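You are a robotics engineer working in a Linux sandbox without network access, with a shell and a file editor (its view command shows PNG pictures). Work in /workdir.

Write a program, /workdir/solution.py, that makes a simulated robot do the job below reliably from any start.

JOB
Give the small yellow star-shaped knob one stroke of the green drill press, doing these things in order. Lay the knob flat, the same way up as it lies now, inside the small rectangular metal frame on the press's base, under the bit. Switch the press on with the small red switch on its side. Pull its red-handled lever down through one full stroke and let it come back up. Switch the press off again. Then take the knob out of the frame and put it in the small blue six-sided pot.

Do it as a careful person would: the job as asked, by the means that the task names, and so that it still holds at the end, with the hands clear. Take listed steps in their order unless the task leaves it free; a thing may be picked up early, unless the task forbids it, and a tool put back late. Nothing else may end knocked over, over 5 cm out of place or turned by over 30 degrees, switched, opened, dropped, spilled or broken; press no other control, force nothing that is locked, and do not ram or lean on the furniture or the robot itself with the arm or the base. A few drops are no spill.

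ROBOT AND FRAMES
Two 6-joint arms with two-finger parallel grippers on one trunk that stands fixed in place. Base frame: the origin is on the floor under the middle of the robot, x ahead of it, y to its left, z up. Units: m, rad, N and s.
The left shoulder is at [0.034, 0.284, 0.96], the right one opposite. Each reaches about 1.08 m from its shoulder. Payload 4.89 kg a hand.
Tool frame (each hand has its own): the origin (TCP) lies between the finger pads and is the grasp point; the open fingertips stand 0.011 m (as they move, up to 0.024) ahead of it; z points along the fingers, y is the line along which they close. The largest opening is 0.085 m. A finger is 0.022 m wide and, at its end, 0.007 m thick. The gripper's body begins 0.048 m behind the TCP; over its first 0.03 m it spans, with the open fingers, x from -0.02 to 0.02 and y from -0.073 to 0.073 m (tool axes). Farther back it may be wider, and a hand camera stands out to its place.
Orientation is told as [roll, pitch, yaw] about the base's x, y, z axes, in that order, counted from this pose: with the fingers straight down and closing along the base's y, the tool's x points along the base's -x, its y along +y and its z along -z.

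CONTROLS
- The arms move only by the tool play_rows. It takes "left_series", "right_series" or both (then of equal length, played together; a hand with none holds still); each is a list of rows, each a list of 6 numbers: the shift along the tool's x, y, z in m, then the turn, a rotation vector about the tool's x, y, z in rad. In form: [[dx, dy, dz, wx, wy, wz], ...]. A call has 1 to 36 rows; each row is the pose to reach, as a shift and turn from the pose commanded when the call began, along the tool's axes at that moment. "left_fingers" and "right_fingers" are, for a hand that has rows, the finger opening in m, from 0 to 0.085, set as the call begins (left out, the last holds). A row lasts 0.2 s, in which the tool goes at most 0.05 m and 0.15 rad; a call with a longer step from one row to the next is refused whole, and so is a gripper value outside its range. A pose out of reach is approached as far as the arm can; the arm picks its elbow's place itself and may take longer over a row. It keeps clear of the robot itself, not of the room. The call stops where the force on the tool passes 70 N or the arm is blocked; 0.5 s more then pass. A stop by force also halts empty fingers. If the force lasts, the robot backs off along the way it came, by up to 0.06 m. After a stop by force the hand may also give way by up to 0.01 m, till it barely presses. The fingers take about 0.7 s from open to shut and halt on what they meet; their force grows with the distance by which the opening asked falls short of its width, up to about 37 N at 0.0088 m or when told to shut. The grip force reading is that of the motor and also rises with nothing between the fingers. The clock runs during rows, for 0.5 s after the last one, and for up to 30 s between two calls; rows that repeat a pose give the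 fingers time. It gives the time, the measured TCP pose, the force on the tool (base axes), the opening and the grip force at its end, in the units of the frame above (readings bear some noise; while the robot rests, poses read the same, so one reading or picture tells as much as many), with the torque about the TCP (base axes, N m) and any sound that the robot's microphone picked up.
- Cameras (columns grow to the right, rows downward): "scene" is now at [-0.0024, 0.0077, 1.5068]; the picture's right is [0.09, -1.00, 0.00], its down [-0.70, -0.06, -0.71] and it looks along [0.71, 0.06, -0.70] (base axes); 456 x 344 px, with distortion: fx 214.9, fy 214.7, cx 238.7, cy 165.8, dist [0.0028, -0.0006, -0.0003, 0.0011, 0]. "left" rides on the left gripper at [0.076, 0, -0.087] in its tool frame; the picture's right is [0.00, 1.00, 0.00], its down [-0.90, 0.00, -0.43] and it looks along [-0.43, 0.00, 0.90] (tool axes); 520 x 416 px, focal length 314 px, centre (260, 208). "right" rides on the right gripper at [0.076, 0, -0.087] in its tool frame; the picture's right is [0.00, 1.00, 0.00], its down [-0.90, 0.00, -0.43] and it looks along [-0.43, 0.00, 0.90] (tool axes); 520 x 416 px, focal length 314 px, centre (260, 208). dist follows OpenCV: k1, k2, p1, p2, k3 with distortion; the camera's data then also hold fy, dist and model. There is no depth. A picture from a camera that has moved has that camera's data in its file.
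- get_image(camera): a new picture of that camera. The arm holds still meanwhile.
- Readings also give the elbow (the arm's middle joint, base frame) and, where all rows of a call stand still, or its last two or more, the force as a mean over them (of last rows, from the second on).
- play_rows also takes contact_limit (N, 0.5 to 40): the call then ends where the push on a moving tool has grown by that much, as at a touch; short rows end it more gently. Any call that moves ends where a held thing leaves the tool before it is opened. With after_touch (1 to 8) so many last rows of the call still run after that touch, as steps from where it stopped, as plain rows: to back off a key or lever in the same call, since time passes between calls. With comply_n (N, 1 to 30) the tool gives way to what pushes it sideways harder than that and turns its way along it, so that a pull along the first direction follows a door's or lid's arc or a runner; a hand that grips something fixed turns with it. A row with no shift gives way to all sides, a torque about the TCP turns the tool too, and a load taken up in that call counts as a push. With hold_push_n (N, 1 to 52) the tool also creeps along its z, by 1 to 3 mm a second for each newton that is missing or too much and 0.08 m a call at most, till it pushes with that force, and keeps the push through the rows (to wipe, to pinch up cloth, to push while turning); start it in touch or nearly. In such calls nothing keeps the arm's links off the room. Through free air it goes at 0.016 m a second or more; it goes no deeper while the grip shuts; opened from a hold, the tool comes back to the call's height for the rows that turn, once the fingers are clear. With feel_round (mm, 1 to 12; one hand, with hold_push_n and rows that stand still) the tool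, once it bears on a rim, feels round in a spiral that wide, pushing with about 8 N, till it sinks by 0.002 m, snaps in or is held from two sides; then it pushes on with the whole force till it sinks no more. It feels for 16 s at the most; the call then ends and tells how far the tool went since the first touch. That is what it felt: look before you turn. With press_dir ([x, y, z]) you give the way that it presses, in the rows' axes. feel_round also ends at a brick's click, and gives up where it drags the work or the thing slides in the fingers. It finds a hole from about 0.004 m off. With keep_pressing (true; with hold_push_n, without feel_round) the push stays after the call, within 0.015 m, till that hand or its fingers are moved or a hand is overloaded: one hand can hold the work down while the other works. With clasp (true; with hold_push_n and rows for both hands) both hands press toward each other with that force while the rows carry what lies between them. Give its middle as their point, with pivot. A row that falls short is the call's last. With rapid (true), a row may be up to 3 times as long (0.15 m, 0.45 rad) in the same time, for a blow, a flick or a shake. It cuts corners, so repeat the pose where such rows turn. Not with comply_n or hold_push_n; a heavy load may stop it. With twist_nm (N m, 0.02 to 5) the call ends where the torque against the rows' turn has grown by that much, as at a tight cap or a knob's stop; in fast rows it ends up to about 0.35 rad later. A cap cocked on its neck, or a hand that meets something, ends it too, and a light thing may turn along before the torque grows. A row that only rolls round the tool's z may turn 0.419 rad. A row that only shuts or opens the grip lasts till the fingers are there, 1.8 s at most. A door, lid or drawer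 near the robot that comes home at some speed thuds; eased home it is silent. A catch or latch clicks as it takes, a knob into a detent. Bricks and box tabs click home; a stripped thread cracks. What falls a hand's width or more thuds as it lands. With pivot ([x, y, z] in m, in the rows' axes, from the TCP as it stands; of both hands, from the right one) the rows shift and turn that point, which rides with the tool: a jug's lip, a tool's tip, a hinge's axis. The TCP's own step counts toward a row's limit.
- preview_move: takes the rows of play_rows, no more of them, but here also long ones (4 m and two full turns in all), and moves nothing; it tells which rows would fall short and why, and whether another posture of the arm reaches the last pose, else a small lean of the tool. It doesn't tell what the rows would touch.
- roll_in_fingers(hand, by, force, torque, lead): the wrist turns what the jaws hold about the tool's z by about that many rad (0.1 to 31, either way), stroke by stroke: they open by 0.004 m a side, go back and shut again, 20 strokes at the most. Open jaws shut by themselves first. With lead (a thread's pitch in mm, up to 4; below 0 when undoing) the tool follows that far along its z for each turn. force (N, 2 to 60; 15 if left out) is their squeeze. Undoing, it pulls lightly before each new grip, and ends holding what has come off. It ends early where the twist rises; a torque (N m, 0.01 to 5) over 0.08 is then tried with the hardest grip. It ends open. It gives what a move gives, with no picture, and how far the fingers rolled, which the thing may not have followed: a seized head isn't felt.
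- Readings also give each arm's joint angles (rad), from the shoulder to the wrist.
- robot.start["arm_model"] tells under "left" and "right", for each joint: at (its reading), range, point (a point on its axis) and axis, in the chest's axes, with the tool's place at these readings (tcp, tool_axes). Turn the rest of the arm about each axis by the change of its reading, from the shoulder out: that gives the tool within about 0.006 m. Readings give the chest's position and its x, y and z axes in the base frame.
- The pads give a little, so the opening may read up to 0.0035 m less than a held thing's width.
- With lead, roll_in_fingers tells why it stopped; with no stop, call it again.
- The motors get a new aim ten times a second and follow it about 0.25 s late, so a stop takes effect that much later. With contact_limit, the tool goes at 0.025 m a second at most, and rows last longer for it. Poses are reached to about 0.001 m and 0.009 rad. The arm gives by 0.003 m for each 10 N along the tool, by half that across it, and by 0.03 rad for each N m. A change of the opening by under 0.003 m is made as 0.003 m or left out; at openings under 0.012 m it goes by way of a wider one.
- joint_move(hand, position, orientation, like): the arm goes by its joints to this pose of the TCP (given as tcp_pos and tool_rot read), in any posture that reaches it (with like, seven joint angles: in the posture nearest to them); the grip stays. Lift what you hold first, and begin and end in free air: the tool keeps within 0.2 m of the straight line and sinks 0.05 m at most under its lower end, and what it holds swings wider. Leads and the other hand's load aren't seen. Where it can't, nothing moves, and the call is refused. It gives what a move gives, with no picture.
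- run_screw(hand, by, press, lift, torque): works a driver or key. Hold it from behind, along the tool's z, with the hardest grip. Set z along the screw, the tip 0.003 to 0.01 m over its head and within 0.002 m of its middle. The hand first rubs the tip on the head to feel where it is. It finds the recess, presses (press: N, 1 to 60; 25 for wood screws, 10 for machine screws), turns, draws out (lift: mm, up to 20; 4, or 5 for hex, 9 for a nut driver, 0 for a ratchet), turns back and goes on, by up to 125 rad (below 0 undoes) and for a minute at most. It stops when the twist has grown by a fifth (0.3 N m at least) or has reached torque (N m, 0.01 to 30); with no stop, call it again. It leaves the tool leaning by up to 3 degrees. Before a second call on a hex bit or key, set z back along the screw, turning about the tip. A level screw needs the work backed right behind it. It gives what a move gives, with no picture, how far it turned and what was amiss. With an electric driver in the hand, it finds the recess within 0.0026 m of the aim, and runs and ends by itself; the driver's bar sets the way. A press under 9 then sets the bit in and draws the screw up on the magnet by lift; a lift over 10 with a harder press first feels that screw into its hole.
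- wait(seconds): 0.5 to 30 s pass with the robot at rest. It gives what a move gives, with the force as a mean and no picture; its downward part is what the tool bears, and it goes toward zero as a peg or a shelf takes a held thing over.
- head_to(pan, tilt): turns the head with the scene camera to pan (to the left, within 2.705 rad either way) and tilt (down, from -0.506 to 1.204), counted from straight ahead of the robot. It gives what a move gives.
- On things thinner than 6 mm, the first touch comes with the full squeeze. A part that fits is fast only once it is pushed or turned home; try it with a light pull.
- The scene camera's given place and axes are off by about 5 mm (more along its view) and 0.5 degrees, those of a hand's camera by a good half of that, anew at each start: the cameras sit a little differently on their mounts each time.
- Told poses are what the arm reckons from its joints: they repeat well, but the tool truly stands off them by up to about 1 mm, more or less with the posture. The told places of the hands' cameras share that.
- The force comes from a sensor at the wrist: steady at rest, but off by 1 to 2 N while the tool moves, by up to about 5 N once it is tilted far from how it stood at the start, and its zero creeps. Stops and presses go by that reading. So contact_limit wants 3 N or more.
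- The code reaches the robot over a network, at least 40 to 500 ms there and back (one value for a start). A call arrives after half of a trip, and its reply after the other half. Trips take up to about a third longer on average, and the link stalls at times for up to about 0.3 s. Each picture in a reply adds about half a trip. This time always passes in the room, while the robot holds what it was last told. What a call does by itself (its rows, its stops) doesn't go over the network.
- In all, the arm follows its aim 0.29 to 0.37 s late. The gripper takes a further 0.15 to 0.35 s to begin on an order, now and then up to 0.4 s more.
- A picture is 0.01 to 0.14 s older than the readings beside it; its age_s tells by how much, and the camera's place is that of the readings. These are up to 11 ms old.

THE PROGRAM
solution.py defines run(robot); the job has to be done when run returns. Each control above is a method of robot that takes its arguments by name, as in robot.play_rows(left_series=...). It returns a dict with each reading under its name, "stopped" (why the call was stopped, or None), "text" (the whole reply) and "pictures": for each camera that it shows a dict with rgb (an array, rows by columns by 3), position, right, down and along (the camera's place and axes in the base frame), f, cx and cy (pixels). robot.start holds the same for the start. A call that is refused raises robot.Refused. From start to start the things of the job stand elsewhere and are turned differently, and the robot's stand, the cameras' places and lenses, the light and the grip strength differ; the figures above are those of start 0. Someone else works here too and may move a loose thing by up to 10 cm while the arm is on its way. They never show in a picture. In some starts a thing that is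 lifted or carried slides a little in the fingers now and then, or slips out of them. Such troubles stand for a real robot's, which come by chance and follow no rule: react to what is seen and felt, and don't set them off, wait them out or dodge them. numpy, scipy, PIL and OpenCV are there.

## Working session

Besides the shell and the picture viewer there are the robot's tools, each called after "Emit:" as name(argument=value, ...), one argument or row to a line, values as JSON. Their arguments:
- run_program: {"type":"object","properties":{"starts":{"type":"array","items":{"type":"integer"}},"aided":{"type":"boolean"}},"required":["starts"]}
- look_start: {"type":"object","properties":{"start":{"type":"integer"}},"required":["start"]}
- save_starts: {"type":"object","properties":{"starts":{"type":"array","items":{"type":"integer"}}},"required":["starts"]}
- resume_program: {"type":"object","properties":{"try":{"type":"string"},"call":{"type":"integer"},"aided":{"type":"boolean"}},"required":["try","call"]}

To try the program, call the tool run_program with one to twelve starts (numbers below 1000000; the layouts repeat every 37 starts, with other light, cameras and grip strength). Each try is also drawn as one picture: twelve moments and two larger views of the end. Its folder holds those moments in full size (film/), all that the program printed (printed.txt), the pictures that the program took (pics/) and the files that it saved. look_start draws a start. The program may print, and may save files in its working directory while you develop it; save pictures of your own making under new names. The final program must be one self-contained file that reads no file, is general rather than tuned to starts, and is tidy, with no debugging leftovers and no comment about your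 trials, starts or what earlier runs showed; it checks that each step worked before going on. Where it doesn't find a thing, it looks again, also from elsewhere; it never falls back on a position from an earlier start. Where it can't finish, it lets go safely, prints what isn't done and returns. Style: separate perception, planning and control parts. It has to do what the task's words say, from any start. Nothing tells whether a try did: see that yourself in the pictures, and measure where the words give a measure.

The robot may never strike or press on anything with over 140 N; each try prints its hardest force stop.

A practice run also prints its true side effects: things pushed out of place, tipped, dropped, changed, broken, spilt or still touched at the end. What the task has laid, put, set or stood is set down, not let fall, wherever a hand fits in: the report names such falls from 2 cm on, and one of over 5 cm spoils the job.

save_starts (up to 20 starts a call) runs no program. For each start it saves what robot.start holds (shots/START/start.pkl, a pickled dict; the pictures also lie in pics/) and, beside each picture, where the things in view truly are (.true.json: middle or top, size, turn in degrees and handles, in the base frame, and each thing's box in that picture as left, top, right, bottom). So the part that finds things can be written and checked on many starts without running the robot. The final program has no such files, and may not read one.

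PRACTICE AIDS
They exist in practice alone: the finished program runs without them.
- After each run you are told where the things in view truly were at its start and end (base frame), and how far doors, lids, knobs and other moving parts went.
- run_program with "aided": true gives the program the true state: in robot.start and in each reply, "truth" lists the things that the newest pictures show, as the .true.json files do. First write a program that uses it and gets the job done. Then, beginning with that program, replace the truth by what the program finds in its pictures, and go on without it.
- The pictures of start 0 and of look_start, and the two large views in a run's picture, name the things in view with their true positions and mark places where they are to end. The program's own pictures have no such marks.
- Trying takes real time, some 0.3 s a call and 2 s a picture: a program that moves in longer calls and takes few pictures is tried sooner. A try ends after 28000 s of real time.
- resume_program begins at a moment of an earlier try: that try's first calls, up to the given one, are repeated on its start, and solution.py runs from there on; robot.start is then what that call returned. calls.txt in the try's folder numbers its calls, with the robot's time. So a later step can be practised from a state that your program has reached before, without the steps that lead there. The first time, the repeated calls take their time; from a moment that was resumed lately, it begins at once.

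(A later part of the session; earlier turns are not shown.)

Emit:
run_program(
  starts=[35,0,1,2,3,5],
  aided=true,
)

```text
start 35: the program ran to its end; ended at 232 s after 84 calls; force stops 0; side effects: none; picture: runs/011_start35/film.png
truly, at the start (base frame, m): printed star knob middle [0.705, -0.163, 0.752], turned 1.0 degrees; drill press jig top [0.635, -0.03, 0.76], turned -90.0 degrees; drill press power switch middle [0.717, 0.009, 0.935], slid to 0.0 (shut 0.0, open 0.014); drill press lever middle [0.626, -0.079, 1.029], turned to -0.0 degrees (shut 0.0, open 78.0); printed plant pot middle [0.618, 0.105, 0.768], turned -22.0 degrees; drill press ram middle [0.637, -0.03, 0.943], slid to -0.0 (shut 0.0, open 0.055); disc sander disc middle [0.684, -0.43, 0.84], turned to 0.0 degrees (shut 0.0, open 360.0)
truly, at the end (base frame, m): printed star knob middle [0.623, 0.101, 0.756], turned 42.0 degrees; drill press jig top [0.635, -0.03, 0.76], turned -90.0 degrees; drill press power switch middle [0.717, 0.009, 0.935], slid to -0.0 (shut 0.0, open 0.014); drill press lever middle [0.626, -0.079, 1.029], turned to -0.0 degrees (shut 0.0, open 78.0); printed plant pot middle [0.623, 0.101, 0.768], turned -16.0 degrees
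truly, parts that move: drill press power switch slides from 0 (shut) to 14 (open) mm: 0 at the start, 0 to 14 on the way, -0 at the end; drill press lever turns from 0 (shut) to 78 (open) degrees: -0 at the start, -0 to 76.6 on the way, -0 at the end; drill press ram slides from 0 (shut) to 55 (open) mm: -0 at the start, -0 to 53.5 on the way, -0 at the end; disc sander disc turns from 0 (shut) to 360 (open) degrees: 0 at the start, 0 to 0 on the way, 0 at the end; drill press chuck turns from 0 (shut) to 360 (open) degrees: 0 at the start, 0 to 141814 on the way, 141814 at the end; plastic shredder crank turns from 0 (shut) to 360 (open) degrees: 0 at the start, 0 to 0 on the way, 0 at the end; plastic shredder flake drawer slides from 0 (shut) to 85 (open) mm: 0 at the start, 0 to 0 on the way, 0 at the end
0.2 -0.6  0.9] 0.0 tilt 0
[ 46.8 v8] in hand 0.8435 [-0.0004 -0.0001 -0.0009 -0.0033  0.0224 -0.0458]
[ 46.8 v8] held err [-0.4 -0.3  0.7] 0.2 tilt 0 gap 0.0161
[ 55.4 v8]    reply right stopped in row 12 (right hand): touch [] gap 0.0161
[ 55.4 v8] landed 0 [ 0.0006 -0.0001  0.0008]
[ 59.1 v8]    reply right stopped in row 7 (right hand): touch [] gap 0.0161
[ 59.1 v9] WALL 1 True [-6.5   1.07  1.87] heading 15.2 force -0.8001
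[ 63.5 v9]    reply right stopped in row 8 (right hand): touch [] gap 0.0161
[ 63.5 v10] WALL -1 True [-6.   -1.07  0.97] heading 15.4 force 0.8999
[ 68.2 v10]    reply right stopped in row 10 (right hand): touch [] gap 0.0161
[ 68.2 v10] at wall [ 0.0002 -0.0002  0.0021]
[ 78.0 v11] seen knob 0.94 [-11.5  -1.1   0.3] 13.1 err [ 0.4 -1.3  0.5] -0.9 tilt 0
[ 78.0 v11] STEP switch the press on
[ 89.8 v12] switch 0.0014
[ 96.4 v12] switch sliding -6.7004 0.0185
[ 98.6 v12]    reply left stopped in row 7 (left hand): touch [] gap 0.0175
[ 98.6 v12] switch end 0.0054 -1.1004 0.0175
[102.6 v13] switch 0.0158
[102.6 v13] STEP pull the lever
[130.9 v14]    reply right stopped in row 34 (right hand): touch ['heard: thud, thud'] gap 0.0353
[130.9 v14] lever 78.5 [-3.6  6.4  8.7] 0.0353
[130.9 v15] truth [('power switch', 0.014), ('lever', 76.6), ('ram', 0.0535), ('chuck', 82268.4)]
[139.6 v16] STEP switch the press off
[151.2 v17] switch 0.0158
[157.8 v17] switch sliding -10.9998 0.0185
[160.1 v17]    reply left stopped in row 8 (left hand): touch [] gap 0.0175
[160.1 v17] switch end 0.0051 -6.2998 0.0175
[164.4 v18] switch 0.0014
[164.4 v18] STEP put the knob in the pot
[182.3 v19] seen pot 0.98 [-16.7 135.1 -20.5] 7.6 err [ 0.2 -0.1 -0.3] -0.4 tilt 0
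[182.3 v19] warm 45 0 3.193 15.4984
[185.7 v20] seen knob 0.93 [-11.3  -0.3   0.5] 12.3 err [0.5 0.6 0.7] -1.7 tilt 0
[185.7 v20] seen knob 0.27 [  85.9 -408.   -19.1] 3.4 err [  97.7 -407.2  -18.9] -10.6 tilt 0
[189.0 v21] seen knob 0.86 [-10.2  -0.6   0.4] 25.9 err [1.7 0.2 0.6] 11.9 tilt 0
[201.6 v22] in hand 0.8714 [ 0.0009 -0.0014  0.0012  0.0016 -0.0109  0.0014]
[201.6 v22] held err [-2.5 -0.1  3.7] 0.7 tilt 11 gap 0.0161
[201.6 v22] seen pot 0.91 [-16.8 134.8 -20.5] 7.1 err [ 0.1 -0.4 -0.3] -0.9 tilt 0
[207.9 v22] in pot [ 0.0033 -0.0039 -0.0025]
[207.9 v23] truth ([0.622, 0.1, 0.761], 11) ([0.621, 0.1, 0.768], 0)
[217.8 v24] seen pot 0.98 [-11.4 131.2 -20.7] 14.1 err [ 0.5  0.  -0.5] 0.1 tilt 0
[217.8 v24] warm 45 45 30.8193 7.6134
[217.8 v24] STEP move the hands clear
The job is done.

start 0: the program ran to its end; ended at 241 s after 83 calls; force stops 0; side effects: none; picture: runs/011_start0/film.png
truly, at the start (base frame, m): printed star knob middle [0.752, -0.057, 0.752], turned 112.0 degrees; drill press jig top [0.612, 0.074, 0.76], turned -45.0 degrees; drill press power switch middle [0.642, 0.159, 0.935], slid to 0.0 (shut 0.0, open 0.014); drill press lever middle [0.64, 0.033, 1.029], turned to -0.0 degrees (shut 0.0, open 78.0); printed plant pot middle [0.58, 0.277, 0.768], turned 18.0 degrees; drill press ram middle [0.613, 0.075, 0.943], slid to -0.0 (shut 0.0, open 0.055); drill press chuck middle [0.612, 0.074, 0.861], turned to 0.0 degrees (shut 0.0, open 360.0)
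truly, at the end (base frame, m): printed star knob middle [0.587, 0.274, 0.756], turned 29.0 degrees; drill press jig top [0.612, 0.074, 0.76], turned -45.0 degrees; drill press power switch middle [0.642, 0.159, 0.935], slid to -0.0 (shut 0.0, open 0.014); drill press lever middle [0.64, 0.033, 1.029], turned to -0.0 degrees (shut 0.0, open 78.0); printed plant pot middle [0.586, 0.274, 0.768], turned 25.0 degrees; model car middle [0.318, 0.841, 0.928], turned 105.0 degrees; filament spool middle [0.28, 0.893, 0.71], turned -83.0 degrees; model car middle [0.46, 0.7, 0.928], turned 120.0 degrees; filament spool middle [0.337, 0.836, 0.71], turned 43.0 degrees
truly, parts that move: drill press power switch slides from 0 (shut) to 14 (open) mm: 0 at the start, 0 to 14 on the way, -0 at the end; drill press lever turns from 0 (shut) to 78 (open) degrees: -0 at the start, -0 to 76.6 on the way, -0 at the end; drill press ram slides from 0 (shut) to 55 (open) mm: -0 at the start, -0 to 53.4 on the way, -0 at the end; drill press chuck turns from 0 (shut) to 360 (open) degrees: 0 at the start, 0 to 151036 on the way, 151036 at the end; blue model car rear wheels turns from 0 (shut) to 360 (open) degrees: -0 at the start, -0 to -0 on the way, -0 at the end; disc sander disc turns from 0 (shut) to 360 (open) degrees: 0 at the start, 0 to 0 on the way, 0 at the end; red model car rear wheels turns from 0 (shut) to 360 (open) degrees: -0 at the start, -0 to -0 on the way, -0 at the end; red model car front wheels turns from 0 (shut) to 360 (open) degrees: -0 at the start, -0 to -0 on the way, -0 at the end
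4 -0.1  0.8] 0.4 tilt 0
[ 44.2 v8] in hand 0.7622 [-0.0004 -0.0001 -0.0007 -0.0035  0.0172 -0.0031]
[ 44.2 v8] held err [0.6 0.6 1.2] 0.5 tilt 0 gap 0.016
[ 52.4 v8]    reply right stopped in row 11 (right hand): touch [] gap 0.0160
[ 52.4 v8] landed 0 [-0.      0.0002  0.0009]
[ 56.2 v8]    reply right stopped in row 7 (right hand): touch [] gap 0.0160
[ 56.2 v9] WALL 1 True [-6.44  1.06  1.9 ] heading -15.1 force -1.7079
[ 60.5 v9]    reply right stopped in row 8 (right hand): touch [] gap 0.0160
[ 60.5 v10] WALL -1 True [-6.24 -0.92  1.1 ] heading -15.0 force -0.0786
[ 65.0 v10]    reply right stopped in row 9 (right hand): touch [] gap 0.0160
[ 65.0 v10] at wall [ 0.0002 -0.0004  0.002 ]
[ 74.2 v11] seen knob 0.93 [-11.5  -1.2   0.5] -10.8 err [ 0.2 -0.8  0.7] 4.7 tilt 0
[ 74.2 v11] STEP switch the press on
[ 89.2 v12] switch -0.0014
[ 95.7 v12] switch sliding -6.0011 0.0179
[ 97.9 v12]    reply left stopped in row 7 (left hand): touch [] gap 0.0175
[ 97.9 v12] switch end 0.0052 -4.5918 0.0175
[101.7 v13] switch 0.013
[101.7 v13] STEP pull the lever
[131.2 v14]    reply right stopped in row 32 (right hand): touch ['heard: thud, thud'] gap 0.0350
[131.2 v14] lever 77.5 [ 2.7 -0.4  5.7] 0.035
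[131.2 v15] truth [('power switch', 0.014), ('lever', 76.6), ('ram', 0.0534), ('chuck', 84562.0)]
[139.2 v16] STEP switch the press off
[152.9 v17] switch 0.0134
[159.4 v17] switch sliding -2.7703 0.0179
[162.3 v17]    reply left stopped in row 10 (left hand): touch [] gap 0.0175
[162.3 v17] switch end 0.0048 -1.6233 0.0175
[166.1 v18] switch -0.0012
[166.1 v18] STEP put the knob in the pot
[184.5 v19] seen pot 0.98 [122.7 165.2 -20.7] 3.7 err [ 0.8  0.6 -0.5] 1.2 tilt 0
[184.5 v19] warm 45 0 4.159 7.4794
[190.6 v20] seen knob 0.88 [-11.3  -0.1   0.4] -15.2 err [0.5 0.3 0.6] -0.7 tilt 0
[190.6 v20] seen knob 0.44 [  87.5 -430.2  -20.6] -34.7 err [  99.3 -429.7  -20.4] -20.3 tilt 0
[195.1 v21] seen knob 0.85 [-11.1  -0.5   0.5] -23.4 err [ 0.6 -0.   0.7] -8.9 tilt 0
[209.3 v22] in hand 0.747 [ 0.0012 -0.001   0.0008 -0.0001  0.0048 -0.0467]
[209.3 v22] held err [0.7 3.1 4.1] -0.1 tilt 10 gap 0.016
[209.3 v22] seen pot 0.58 [123.6 162.4 -20.6] 1.9 err [ 1.7 -2.2 -0.4] -0.6 tilt 0
[215.6 v22] in pot [ 0.0035 -0.0009 -0.0013]
[215.6 v23] truth ([0.584, 0.276, 0.761], 10) ([0.582, 0.276, 0.768], 0)
[228.2 v24] seen pot 0.99 [125.  158.7 -20.4] 9.9 err [ 1.   0.5 -0.3] 0.4 tilt 0
[228.2 v24] warm 45 45 25.6316 4.9356
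[228.2 v24] STEP move the hands clear
The job is done.

start 1: the program ran to its end; ended at 199 s after 82 calls; force stops 0; side effects: none; picture: runs/011_start1/film.png
truly, at the start (base frame, m): printed star knob middle [0.735, -0.218, 0.752], turned -156.0 degrees; drill press jig top [0.685, -0.08, 0.76], turned -90.0 degrees; drill press lever middle [0.676, -0.129, 1.029], turned to -0.0 degrees (shut 0.0, open 78.0); printed plant pot middle [0.606, 0.03, 0.768], turned -178.0 degrees; drill press ram middle [0.687, -0.08, 0.943], slid to -0.0 (shut 0.0, open 0.055)
truly, at the end (base frame, m): printed star knob middle [0.609, 0.028, 0.756], turned -157.0 degrees; drill press jig top [0.685, -0.08, 0.76], turned -90.0 degrees; drill press power switch middle [0.767, -0.041, 0.935], slid to -0.0 (shut 0.0, open 0.014); drill press lever middle [0.676, -0.129, 1.029], turned to -0.0 degrees (shut 0.0, open 78.0); printed plant pot middle [0.609, 0.028, 0.768], turned -178.0 degrees
truly, parts that move: drill press lever turns from 0 (shut) to 78 (open) degrees: -0 at the start, -0 to 76.5 on the way, -0 at the end; drill press ram slides from 0 (shut) to 55 (open) mm: -0 at the start, -0 to 53.4 on the way, -0 at the end; drill press chuck turns from 0 (shut) to 360 (open) degrees: 0 at the start, 0 to 128815 on the way, 128815 at the end; disc sander disc turns from 0 (shut) to 360 (open) degrees: 0 at the start, 0 to 0 on the way, 0 at the end; drill press power switch slides from 0 (shut) to 14 (open) mm: 0 at the start, 0 to 14 on the way, -0 at the end
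  50.6 -138.1  -19.7] -12.4 err [ 0.3 -0.4  0.3] -0.5 tilt 0
[ 39.7 v8] in hand 0.7876 [-0.0001 -0.0001 -0.0001 -0.0019  0.0106 -0.0029]
[ 39.7 v8] held err [ 0.8 -0.7 -0.2] 0.0 tilt 0 gap 0.0159
[ 47.3 v8]    reply right stopped in row 12 (right hand): touch [] gap 0.0159
[ 47.3 v8] landed 0 [ 0.0009  0.0003 -0.    ]
[ 50.4 v8]    reply right stopped in row 6 (right hand): touch [] gap 0.0159
[ 50.4 v9] WALL 1 True [-5.38  0.81  1.01] heading -14.9 force -0.4007
[ 54.3 v9]    reply right stopped in row 9 (right hand): touch [] gap 0.0159
[ 54.3 v10] WALL -1 True [-5.58 -0.97  0.11] heading -14.9 force 1.4994
[ 58.2 v10]    reply right stopped in row 10 (right hand): touch [] gap 0.0159
[ 58.2 v10] at wall [0.0006 0.0002 0.0012]
[ 66.7 v11] seen knob 0.93 [-11.4  -0.3   0.3] -10.6 err [ 0.4 -0.5  0.3] 4.3 tilt 0
[ 66.7 v11] STEP switch the press on
[ 78.2 v12] switch 0.0016
[ 84.0 v12] switch sliding -5.7034 0.0184
[ 86.3 v12]    reply left stopped in row 9 (left hand): touch [] gap 0.0180
[ 86.3 v12] switch end 0.0055 -3.7036 0.018
[ 89.7 v13] switch 0.0158
[ 89.7 v13] STEP pull the lever
[116.1 v14]    reply right stopped in row 33 (right hand): touch ['heard: thud, thud'] gap 0.0352
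[116.1 v14] lever 78.5 [-3.4  4.3  5.4] 0.0352
[116.1 v15] truth [('lever', 76.5), ('ram', 0.0534), ('chuck', 73141.4), ('power switch', 0.014)]
[123.9 v16] STEP switch the press off
[134.9 v17] switch 0.016
[140.7 v17] switch sliding -6.7977 0.0184
[143.0 v17]    reply left stopped in row 8 (left hand): touch [] gap 0.0180
[143.0 v17] switch end 0.0055 -3.6978 0.018
[146.7 v18] switch 0.0014
[146.7 v18] STEP put the knob in the pot
Setback: the left arm was held up on its way.
[158.9 v19] seen pot 0.97 [-78.5 110.4 -20.1] -27.8 err [ 0.4  0.2 -0.1] 0.1 tilt 0
[158.9 v19] warm 45 0 6.4913 24.8835
[163.5 v20] seen knob 0.82 [-12.3   0.4   0.5] -11.3 err [-0.5  0.1  0.5] 2.7 tilt 0
[165.8 v21] seen knob 0.76 [-11.4  -0.1   1.3] -24.2 err [ 0.4 -0.4  1.2] -10.2 tilt 0
[176.7 v22] in hand 0.8339 [ 0.0008 -0.0016  0.0003 -0.0009  0.0267 -0.063 ]
[176.7 v22] held err [-2.8  1.2  4.3] 3.2 tilt 10 gap 0.0159
[176.7 v22] seen pot 0.88 [-79.5 109.8 -20.2] -28.2 err [-0.6 -0.4 -0.2] -0.3 tilt 0
[182.5 v22] in pot [ 0.0017 -0.0015 -0.    ]
[182.5 v23] truth ([0.609, 0.028, 0.762], 10) ([0.607, 0.029, 0.768], 0)
[192.4 v24] seen pot 0.95 [-75.6 108.2 -20.1] -27.9 err [ 0.3  0.  -0.1] 0.0 tilt 0
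[192.4 v24] warm 45 45 50.7393 15.0566
[192.4 v24] STEP move the hands clear
The job is done.

start 2: the program ran to its end; ended at 234 s after 85 calls; force stops 0; side effects: none; picture: runs/011_start2/film.png
truly, at the start (base frame, m): printed star knob middle [0.728, -0.06, 0.752], turned -3.0 degrees; drill press jig top [0.612, 0.074, 0.76], turned -45.0 degrees; drill press power switch middle [0.642, 0.159, 0.935], slid to 0.0 (shut 0.0, open 0.014); drill press lever middle [0.64, 0.033, 1.029], turned to -0.0 degrees (shut 0.0, open 78.0); printed plant pot middle [0.524, 0.238, 0.768], turned -108.0 degrees; drill press ram middle [0.613, 0.075, 0.943], slid to -0.0 (shut 0.0, open 0.055); drill press chuck middle [0.612, 0.074, 0.861], turned to 0.0 degrees (shut 0.0, open 360.0)
truly, at the end (base frame, m): printed star knob middle [0.525, 0.239, 0.756], turned 25.0 degrees; drill press jig top [0.612, 0.074, 0.76], turned -45.0 degrees; drill press power switch middle [0.642, 0.159, 0.935], slid to -0.0 (shut 0.0, open 0.014); drill press lever middle [0.64, 0.033, 1.029], turned to -0.0 degrees (shut 0.0, open 78.0); printed plant pot middle [0.526, 0.24, 0.768], turned -109.0 degrees; filament spool middle [0.28, 0.893, 0.71], turned -83.0 degrees; filament spool middle [0.337, 0.836, 0.71], turned 43.0 degrees; filament spool middle [0.41, 0.762, 0.71], turned 125.0 degrees
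truly, parts that move: drill press power switch slides from 0 (shut) to 14 (open) mm: 0 at the start, 0 to 14 on the way, -0 at the end; drill press lever turns from 0 (shut) to 78 (open) degrees: -0 at the start, -0 to 76.6 on the way, -0 at the end; drill press ram slides from 0 (shut) to 55 (open) mm: -0 at the start, -0 to 53.5 on the way, -0 at the end; drill press chuck turns from 0 (shut) to 360 (open) degrees: 0 at the start, 0 to 151181 on the way, 151181 at the end; red model car front wheels turns from 0 (shut) to 360 (open) degrees: -0 at the start, -0 to -0 on the way, -0 at the end; blue model car rear wheels turns from 0 (shut) to 360 (open) degrees: -0 at the start, -0 to -0 on the way, -0 at the end; blue model car front wheels turns from 0 (shut) to 360 (open) degrees: -0 at the start, -0 to -0 on the way, -0 at the end; disc sander disc turns from 0 (shut) to 360 (open) degrees: 0 at the start, 0 to 0 on the way, 0 at the end
0.8055 [-0.0005 -0.0001 -0.0009  0.0023  0.0075 -0.0048]
[ 43.5 v8] held err [ 0.6 -0.6  0.3] -0.1 tilt 0 gap 0.0161
[ 51.9 v8]    reply right stopped in row 12 (right hand): touch [] gap 0.0161
[ 51.9 v8] landed 0 [0.0002 0.0007 0.0006]
[ 55.4 v8]    reply right stopped in row 6 (right hand): touch [] gap 0.0161
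[ 55.4 v9] WALL 1 True [-5.43  0.74  1.72] heading 15.1 force -1.2739
[ 59.9 v9]    reply right stopped in row 9 (right hand): touch [] gap 0.0161
[ 59.9 v10] WALL -1 True [-5.89 -1.12  0.51] heading 15.1 force 1.0592
[ 64.5 v10]    reply right stopped in row 9 (right hand): touch [] gap 0.0161
[ 64.5 v10] at wall [ 0.0009 -0.      0.0012]
[ 73.9 v11] seen knob 0.89 [-11.9  -1.2   0.6] 15.5 err [-0.5 -1.9  0.7] 0.2 tilt 0
[ 73.9 v11] STEP switch the press on
[ 87.4 v12] switch -0.0008
[ 93.9 v12] switch sliding -2.2541 0.018
[ 96.3 v12]    reply left stopped in row 8 (left hand): touch [] gap 0.0180
[ 96.3 v12] switch end 0.0051 -0.9865 0.018
[100.2 v13] switch 0.0138
[100.2 v13] STEP pull the lever
[129.6 v14]    reply right stopped in row 33 (right hand): touch ['heard: thud, thud'] gap 0.0352
[129.6 v14] lever 78.0 [-1.9 -1.5  7.4] 0.0352
[129.6 v15] truth [('power switch', 0.014), ('lever', 76.6), ('ram', 0.0535), ('chuck', 84789.4)]
[137.7 v16] STEP switch the press off
[152.7 v17] switch 0.0138
[159.2 v17] switch sliding -6.3616 0.018
[161.7 v17]    reply left stopped in row 9 (left hand): touch [] gap 0.0180
[161.7 v17] switch end 0.0053 -5.3058 0.018
[165.6 v18] switch -0.0006
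[165.6 v18] STEP put the knob in the pot
[182.0 v19] seen pot 0.98 [ 53.9 178.9 -20.3] -3.0 err [ 0.2  0.5 -0.2] -0.3 tilt 0
[182.0 v19] warm 45 0 3.6911 15.9966
[185.7 v20] seen knob 0.73 [-11.7   0.3   0.4] 6.9 err [-0.4 -0.3  0.5] -8.3 tilt 0
[189.7 v21] seen knob 0.81 [-10.5  -0.2   0.9] 21.5 err [ 0.9 -0.8  1. ] 6.3 tilt 0
[202.9 v22] in hand 0.746 [-0.0002 -0.0007 -0.0008  0.0023  0.0228  0.1705]
[202.9 v22] held err [-2.   0.2  6.1] -8.1 tilt 10 gap 0.0161
[205.7 v23] in hand 0.8924 [ 0.      0.0003  0.0001  0.0073 -0.0117  0.01  ]
[205.7 v23] held err [-2.5 -1.9  5.4] 2.1 tilt 10 gap 0.0161
[205.7 v23] seen pot 0.92 [ 53.  178.  -20.5] -2.8 err [-0.7 -0.4 -0.3] -0.0 tilt 0
[212.0 v23] in pot [0.0016 0.0007 0.0017]
[212.0 v24] truth ([0.525, 0.24, 0.764], 10) ([0.524, 0.238, 0.768], 0)
[222.2 v25] seen pot 0.98 [ 56.  178.2 -20.1] -4.1 err [-0.5 -0.3  0. ] -0.4 tilt 0
[222.2 v25] warm 45 44 26.0025 7.8953
[222.2 v25] STEP move the hands clear
The job is done.

start 3: the program ran to its end; ended at 225 s after 82 calls; force stops 0; side effects: none; picture: runs/011_start3/film.png
truly, at the start (base frame, m): printed star knob middle [0.728, -0.034, 0.752], turned 104.0 degrees; drill press jig top [0.682, 0.074, 0.76], turned -45.0 degrees; drill press power switch middle [0.713, 0.159, 0.935], slid to 0.0 (shut 0.0, open 0.014); drill press lever middle [0.711, 0.033, 1.029], turned to -0.0 degrees (shut 0.0, open 78.0); printed plant pot middle [0.533, 0.048, 0.768], turned 163.0 degrees; drill press ram middle [0.683, 0.075, 0.943], slid to -0.0 (shut 0.0, open 0.055)
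truly, at the end (base frame, m): printed star knob middle [0.533, 0.05, 0.756], turned 70.0 degrees; drill press jig top [0.682, 0.074, 0.76], turned -45.0 degrees; drill press power switch middle [0.713, 0.159, 0.935], slid to 0.0 (shut 0.0, open 0.014); drill press lever middle [0.711, 0.033, 1.029], turned to -0.0 degrees (shut 0.0, open 78.0); printed plant pot middle [0.533, 0.05, 0.768], turned 165.0 degrees; filament spool middle [0.282, 0.962, 0.71], turned -39.0 degrees; filament spool middle [0.351, 0.893, 0.71], turned -83.0 degrees
truly, parts that move: drill press power switch slides from 0 (shut) to 14 (open) mm: 0 at the start, 0 to 14 on the way, 0 at the end; drill press lever turns from 0 (shut) to 78 (open) degrees: -0 at the start, -0 to 76.6 on the way, -0 at the end; drill press ram slides from 0 (shut) to 55 (open) mm: -0 at the start, -0 to 53.5 on the way, -0 at the end; red model car front wheels turns from 0 (shut) to 360 (open) degrees: -0 at the start, -0 to -0 on the way, -0 at the end; drill press chuck turns from 0 (shut) to 360 (open) degrees: 0 at the start, 0 to 146097 on the way, 146097 at the end; disc sander disc turns from 0 (shut) to 360 (open) degrees: 0 at the start, 0 to 0 on the way, 0 at the end; red model car rear wheels turns from 0 (shut) to 360 (open) degrees: -0 at the start, -0 to -0 on the way, -0 at the end
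0.7] -0.5 tilt 0
[ 44.8 v8] in hand 0.8314 [-0.0011 -0.0006 -0.001  -0.0016 -0.0054 -0.0021]
[ 44.8 v8] held err [1.2 0.5 1.4] 0.8 tilt 0 gap 0.0159
[ 53.7 v8]    reply right stopped in row 12 (right hand): touch [] gap 0.0159
[ 53.7 v8] landed 0 [ 0.0004 -0.0001  0.0015]
[ 58.0 v8]    reply right stopped in row 8 (right hand): touch [] gap 0.0159
[ 58.0 v9] WALL 1 True [-5.58  1.65  2.25] heading 14.9 force 0.9299
[ 62.2 v9]    reply right stopped in row 6 (right hand): touch [] gap 0.0159
[ 62.2 v10] WALL -1 True [-6.92 -0.48  1.46] heading 15.0 force 2.414
[ 67.3 v10]    reply right stopped in row 9 (right hand): touch [] gap 0.0159
[ 67.3 v10] at wall [ 0.0004 -0.0007  0.0025]
[ 77.4 v11] seen knob 0.94 [-11.5  -1.9   0.6] 13.7 err [ 0.3 -1.   0.6] -0.4 tilt 0
[ 77.4 v11] STEP switch the press on
[ 89.7 v12] switch 0.0004
[ 96.7 v12] switch sliding -3.3977 0.018
[ 99.2 v12]    reply left stopped in row 8 (left hand): touch [] gap 0.0180
[ 99.2 v12] switch end 0.0054 -3.0427 0.018
[103.3 v13] switch 0.0142
[103.3 v13] STEP pull the lever
[132.5 v14]    reply right stopped in row 32 (right hand): touch ['heard: thud, thud'] gap 0.0356
[132.5 v14] lever 78.0 [ 0.5 -0.4 11.6] 0.0356
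[132.5 v15] truth [('power switch', 0.014), ('lever', 76.5), ('ram', 0.0534), ('chuck', 85256.7)]
[141.3 v16] STEP switch the press off
Setback: the right arm was held up on its way.
[153.4 v17] switch 0.0148
[160.3 v17] switch sliding -3.8902 0.018
[162.6 v17]    reply left stopped in row 7 (left hand): touch [] gap 0.0176
[162.6 v17] switch end 0.005 -3.0388 0.0176
[166.7 v18] switch 0.0004
[166.7 v18] STEP put the knob in the pot
[178.9 v19] seen pot 0.99 [-124.5   86.7  -20.7] 28.0 err [-0.1 -0.5 -0.7] -0.1 tilt 0
[178.9 v19] warm 45 0 4.791 16.6441
[184.2 v20] seen knob 0.93 [-11.1  -1.1   0.8] 16.6 err [ 0.7 -0.2  0.8] 2.4 tilt 0
[187.2 v21] seen knob 0.86 [-10.5  -1.3   1.5] 21.2 err [ 1.3 -0.4  1.5] 7.1 tilt 0
[199.8 v22] in hand 0.8182 [-0.0005  0.0008 -0.0009  0.0033  0.0244 -0.0374]
[199.8 v22] held err [-1.6 -1.5  7.6] 1.3 tilt 14 gap 0.0159
[199.8 v22] seen pot 0.63 [-123.4   87.   -20.3] 27.9 err [ 1.  -0.2 -0.3] -0.2 tilt 0
[206.4 v22] in pot [-0.0005  0.0013 -0.0005]
[206.4 v23] truth ([0.532, 0.049, 0.761], 14) ([0.533, 0.048, 0.768], 0)
[217.4 v24] seen pot 0.98 [-122.8   88.5  -20.4] 29.5 err [ 0.2 -0.2 -0.4] -0.7 tilt 0
[217.4 v24] warm 45 45 41.2109 8.1275
[217.4 v24] STEP move the hands clear
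Setback: the right arm was held up on its way.
The job is done.

start 5: the program ran to its end; ended at 206 s after 82 calls; force stops 0; side effects: none; picture: runs/011_start5/film.png
truly, at the start (base frame, m): printed star knob middle [0.828, -0.074, 0.752], turned 137.0 degrees; drill press jig top [0.612, 0.003, 0.76], turned -45.0 degrees; drill press power switch middle [0.642, 0.089, 0.935], slid to 0.0 (shut 0.0, open 0.014); drill press lever middle [0.64, -0.037, 1.029], turned to -0.0 degrees (shut 0.0, open 78.0); printed plant pot middle [0.445, 0.08, 0.768], turned 50.0 degrees; drill press ram middle [0.613, 0.005, 0.943], slid to -0.0 (shut 0.0, open 0.055); drill press chuck middle [0.612, 0.003, 0.861], turned to 0.0 degrees (shut 0.0, open 360.0)
truly, at the end (base frame, m): printed star knob middle [0.452, 0.082, 0.756], turned 131.0 degrees; drill press jig top [0.612, 0.003, 0.76], turned -45.0 degrees; drill press power switch middle [0.642, 0.089, 0.935], slid to -0.0 (shut 0.0, open 0.014); drill press lever middle [0.64, -0.037, 1.029], turned to -0.0 degrees (shut 0.0, open 78.0); printed plant pot middle [0.451, 0.082, 0.768], turned 46.0 degrees; model car middle [0.318, 0.771, 0.928], turned 105.0 degrees; red model car front wheels middle [0.329, 0.729, 0.913], turned to -0.0 degrees (shut 0.0, open 360.0); filament spool middle [0.211, 0.891, 0.71], turned -39.0 degrees; filament spool middle [0.28, 0.822, 0.71], turned -83.0 degrees
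truly, parts that move: drill press power switch slides from 0 (shut) to 14 (open) mm: 0 at the start, 0 to 14 on the way, -0 at the end; drill press lever turns from 0 (shut) to 78 (open) degrees: -0 at the start, -0 to 76.6 on the way, -0 at the end; drill press ram slides from 0 (shut) to 55 (open) mm: -0 at the start, -0 to 53.5 on the way, -0 at the end; drill press chuck turns from 0 (shut) to 360 (open) degrees: 0 at the start, 0 to 137437 on the way, 137437 at the end; red model car front wheels turns from 0 (shut) to 360 (open) degrees: -0 at the start, -0 to -0 on the way, -0 at the end; blue model car rear wheels turns from 0 (shut) to 360 (open) degrees: -0 at the start, -0 to -0 on the way, -0 at the end; disc sander disc turns from 0 (shut) to 360 (open) degrees: 0 at the start, 0 to 0 on the way, 0 at the end; red model car rear wheels turns from 0 (shut) to 360 (open) degrees: -0 at the start, -0 to -0 on the way, -0 at the end
3] -0.2 tilt 0
[ 41.6 v8] in hand 0.7908 [-0.0014 -0.0005 -0.0016 -0.0003 -0.0075 -0.0086]
[ 41.6 v8] held err [-0.3  0.6  1.5] -0.2 tilt 0 gap 0.016
[ 48.8 v8]    reply right stopped in row 11 (right hand): touch [] gap 0.0160
[ 48.8 v8] landed 0 [0.0002 0.0001 0.0013]
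[ 52.9 v8]    reply right stopped in row 11 (right hand): touch [] gap 0.0160
[ 52.9 v9] WALL 1 True [-6.42  1.74  2.28] heading 15.0 force -0.4852
[ 56.1 v9]    reply right stopped in row 6 (right hand): touch [] gap 0.0160
[ 56.1 v10] WALL -1 True [-6.13 -0.26  1.28] heading 15.0 force 1.0704
[ 59.9 v10]    reply right stopped in row 9 (right hand): touch [] gap 0.0160
[ 59.9 v10] at wall [ 0.0009 -0.0004  0.0024]
[ 69.0 v11] seen knob 0.89 [-11.   -1.3   0.3] 13.5 err [-0.3 -0.1  0.3] -1.7 tilt 0
[ 69.0 v11] STEP switch the press on
[ 82.6 v12] switch -0.0018
[ 88.4 v12] switch sliding -5.3072 0.0181
[ 90.7 v12]    reply left stopped in row 9 (left hand): touch [] gap 0.0177
[ 90.7 v12] switch end 0.0041 -2.9704 0.0177
[ 94.1 v13] switch 0.0122
[ 94.1 v13] STEP pull the lever
[122.4 v14]    reply right stopped in row 32 (right hand): touch ['heard: thud, thud'] gap 0.0355
[122.4 v14] lever 78.0 [ 0.3  5.1 10.9] 0.0355
[122.4 v15] truth [('power switch', 0.014), ('lever', 76.6), ('ram', 0.0534), ('chuck', 78158.5)]
[129.2 v16] STEP switch the press off
Setback: the right arm was held up on its way.
[142.4 v17] switch 0.0126
[148.2 v17] switch sliding -6.7151 0.0181
[150.7 v17]    reply left stopped in row 9 (left hand): touch [] gap 0.0177
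[150.7 v17] switch end 0.0066 -3.4666 0.0177
[154.3 v18] switch -0.0018
[154.3 v18] STEP put the knob in the pot
[167.4 v19] seen pot 0.98 [-63.9 172.  -20.6] -25.2 err [-1.   0.2 -0.6] -0.4 tilt 0
[167.4 v19] warm 45 0 4.6374 23.7614
[171.1 v20] seen knob 0.80 [-11.3   0.6   0.8] 10.0 err [-1.3  1.1  0.8] -5.2 tilt 0
[174.0 v21] seen knob 0.84 [-11.8  -0.5   0.5] 22.8 err [-1.8 -0.   0.5] 7.6 tilt 0
[185.2 v22] in hand 0.8525 [-0.0004 -0.0014 -0.0005  0.0011  0.0084  0.0663]
[185.2 v22] held err [-3.9  0.7  6. ] -2.9 tilt 14 gap 0.016
[185.2 v22] seen pot 0.94 [-64.6 171.7 -21. ] -25.2 err [-1.7 -0.2 -1. ] -0.5 tilt 0
[190.9 v22] in pot [ 0.0024  0.     -0.002 ]
[190.9 v23] truth ([0.449, 0.08, 0.76], 14) ([0.448, 0.08, 0.768], 0)
[200.5 v24] seen pot 0.98 [-57.7 169.2 -20.5] -28.7 err [-0.4  0.1 -0.5] 0.1 tilt 0
[200.5 v24] warm 45 45 47.5577 12.5384
[200.5 v24] STEP move the hands clear
Setback: the right arm was held up on its way.
The job is done.
```

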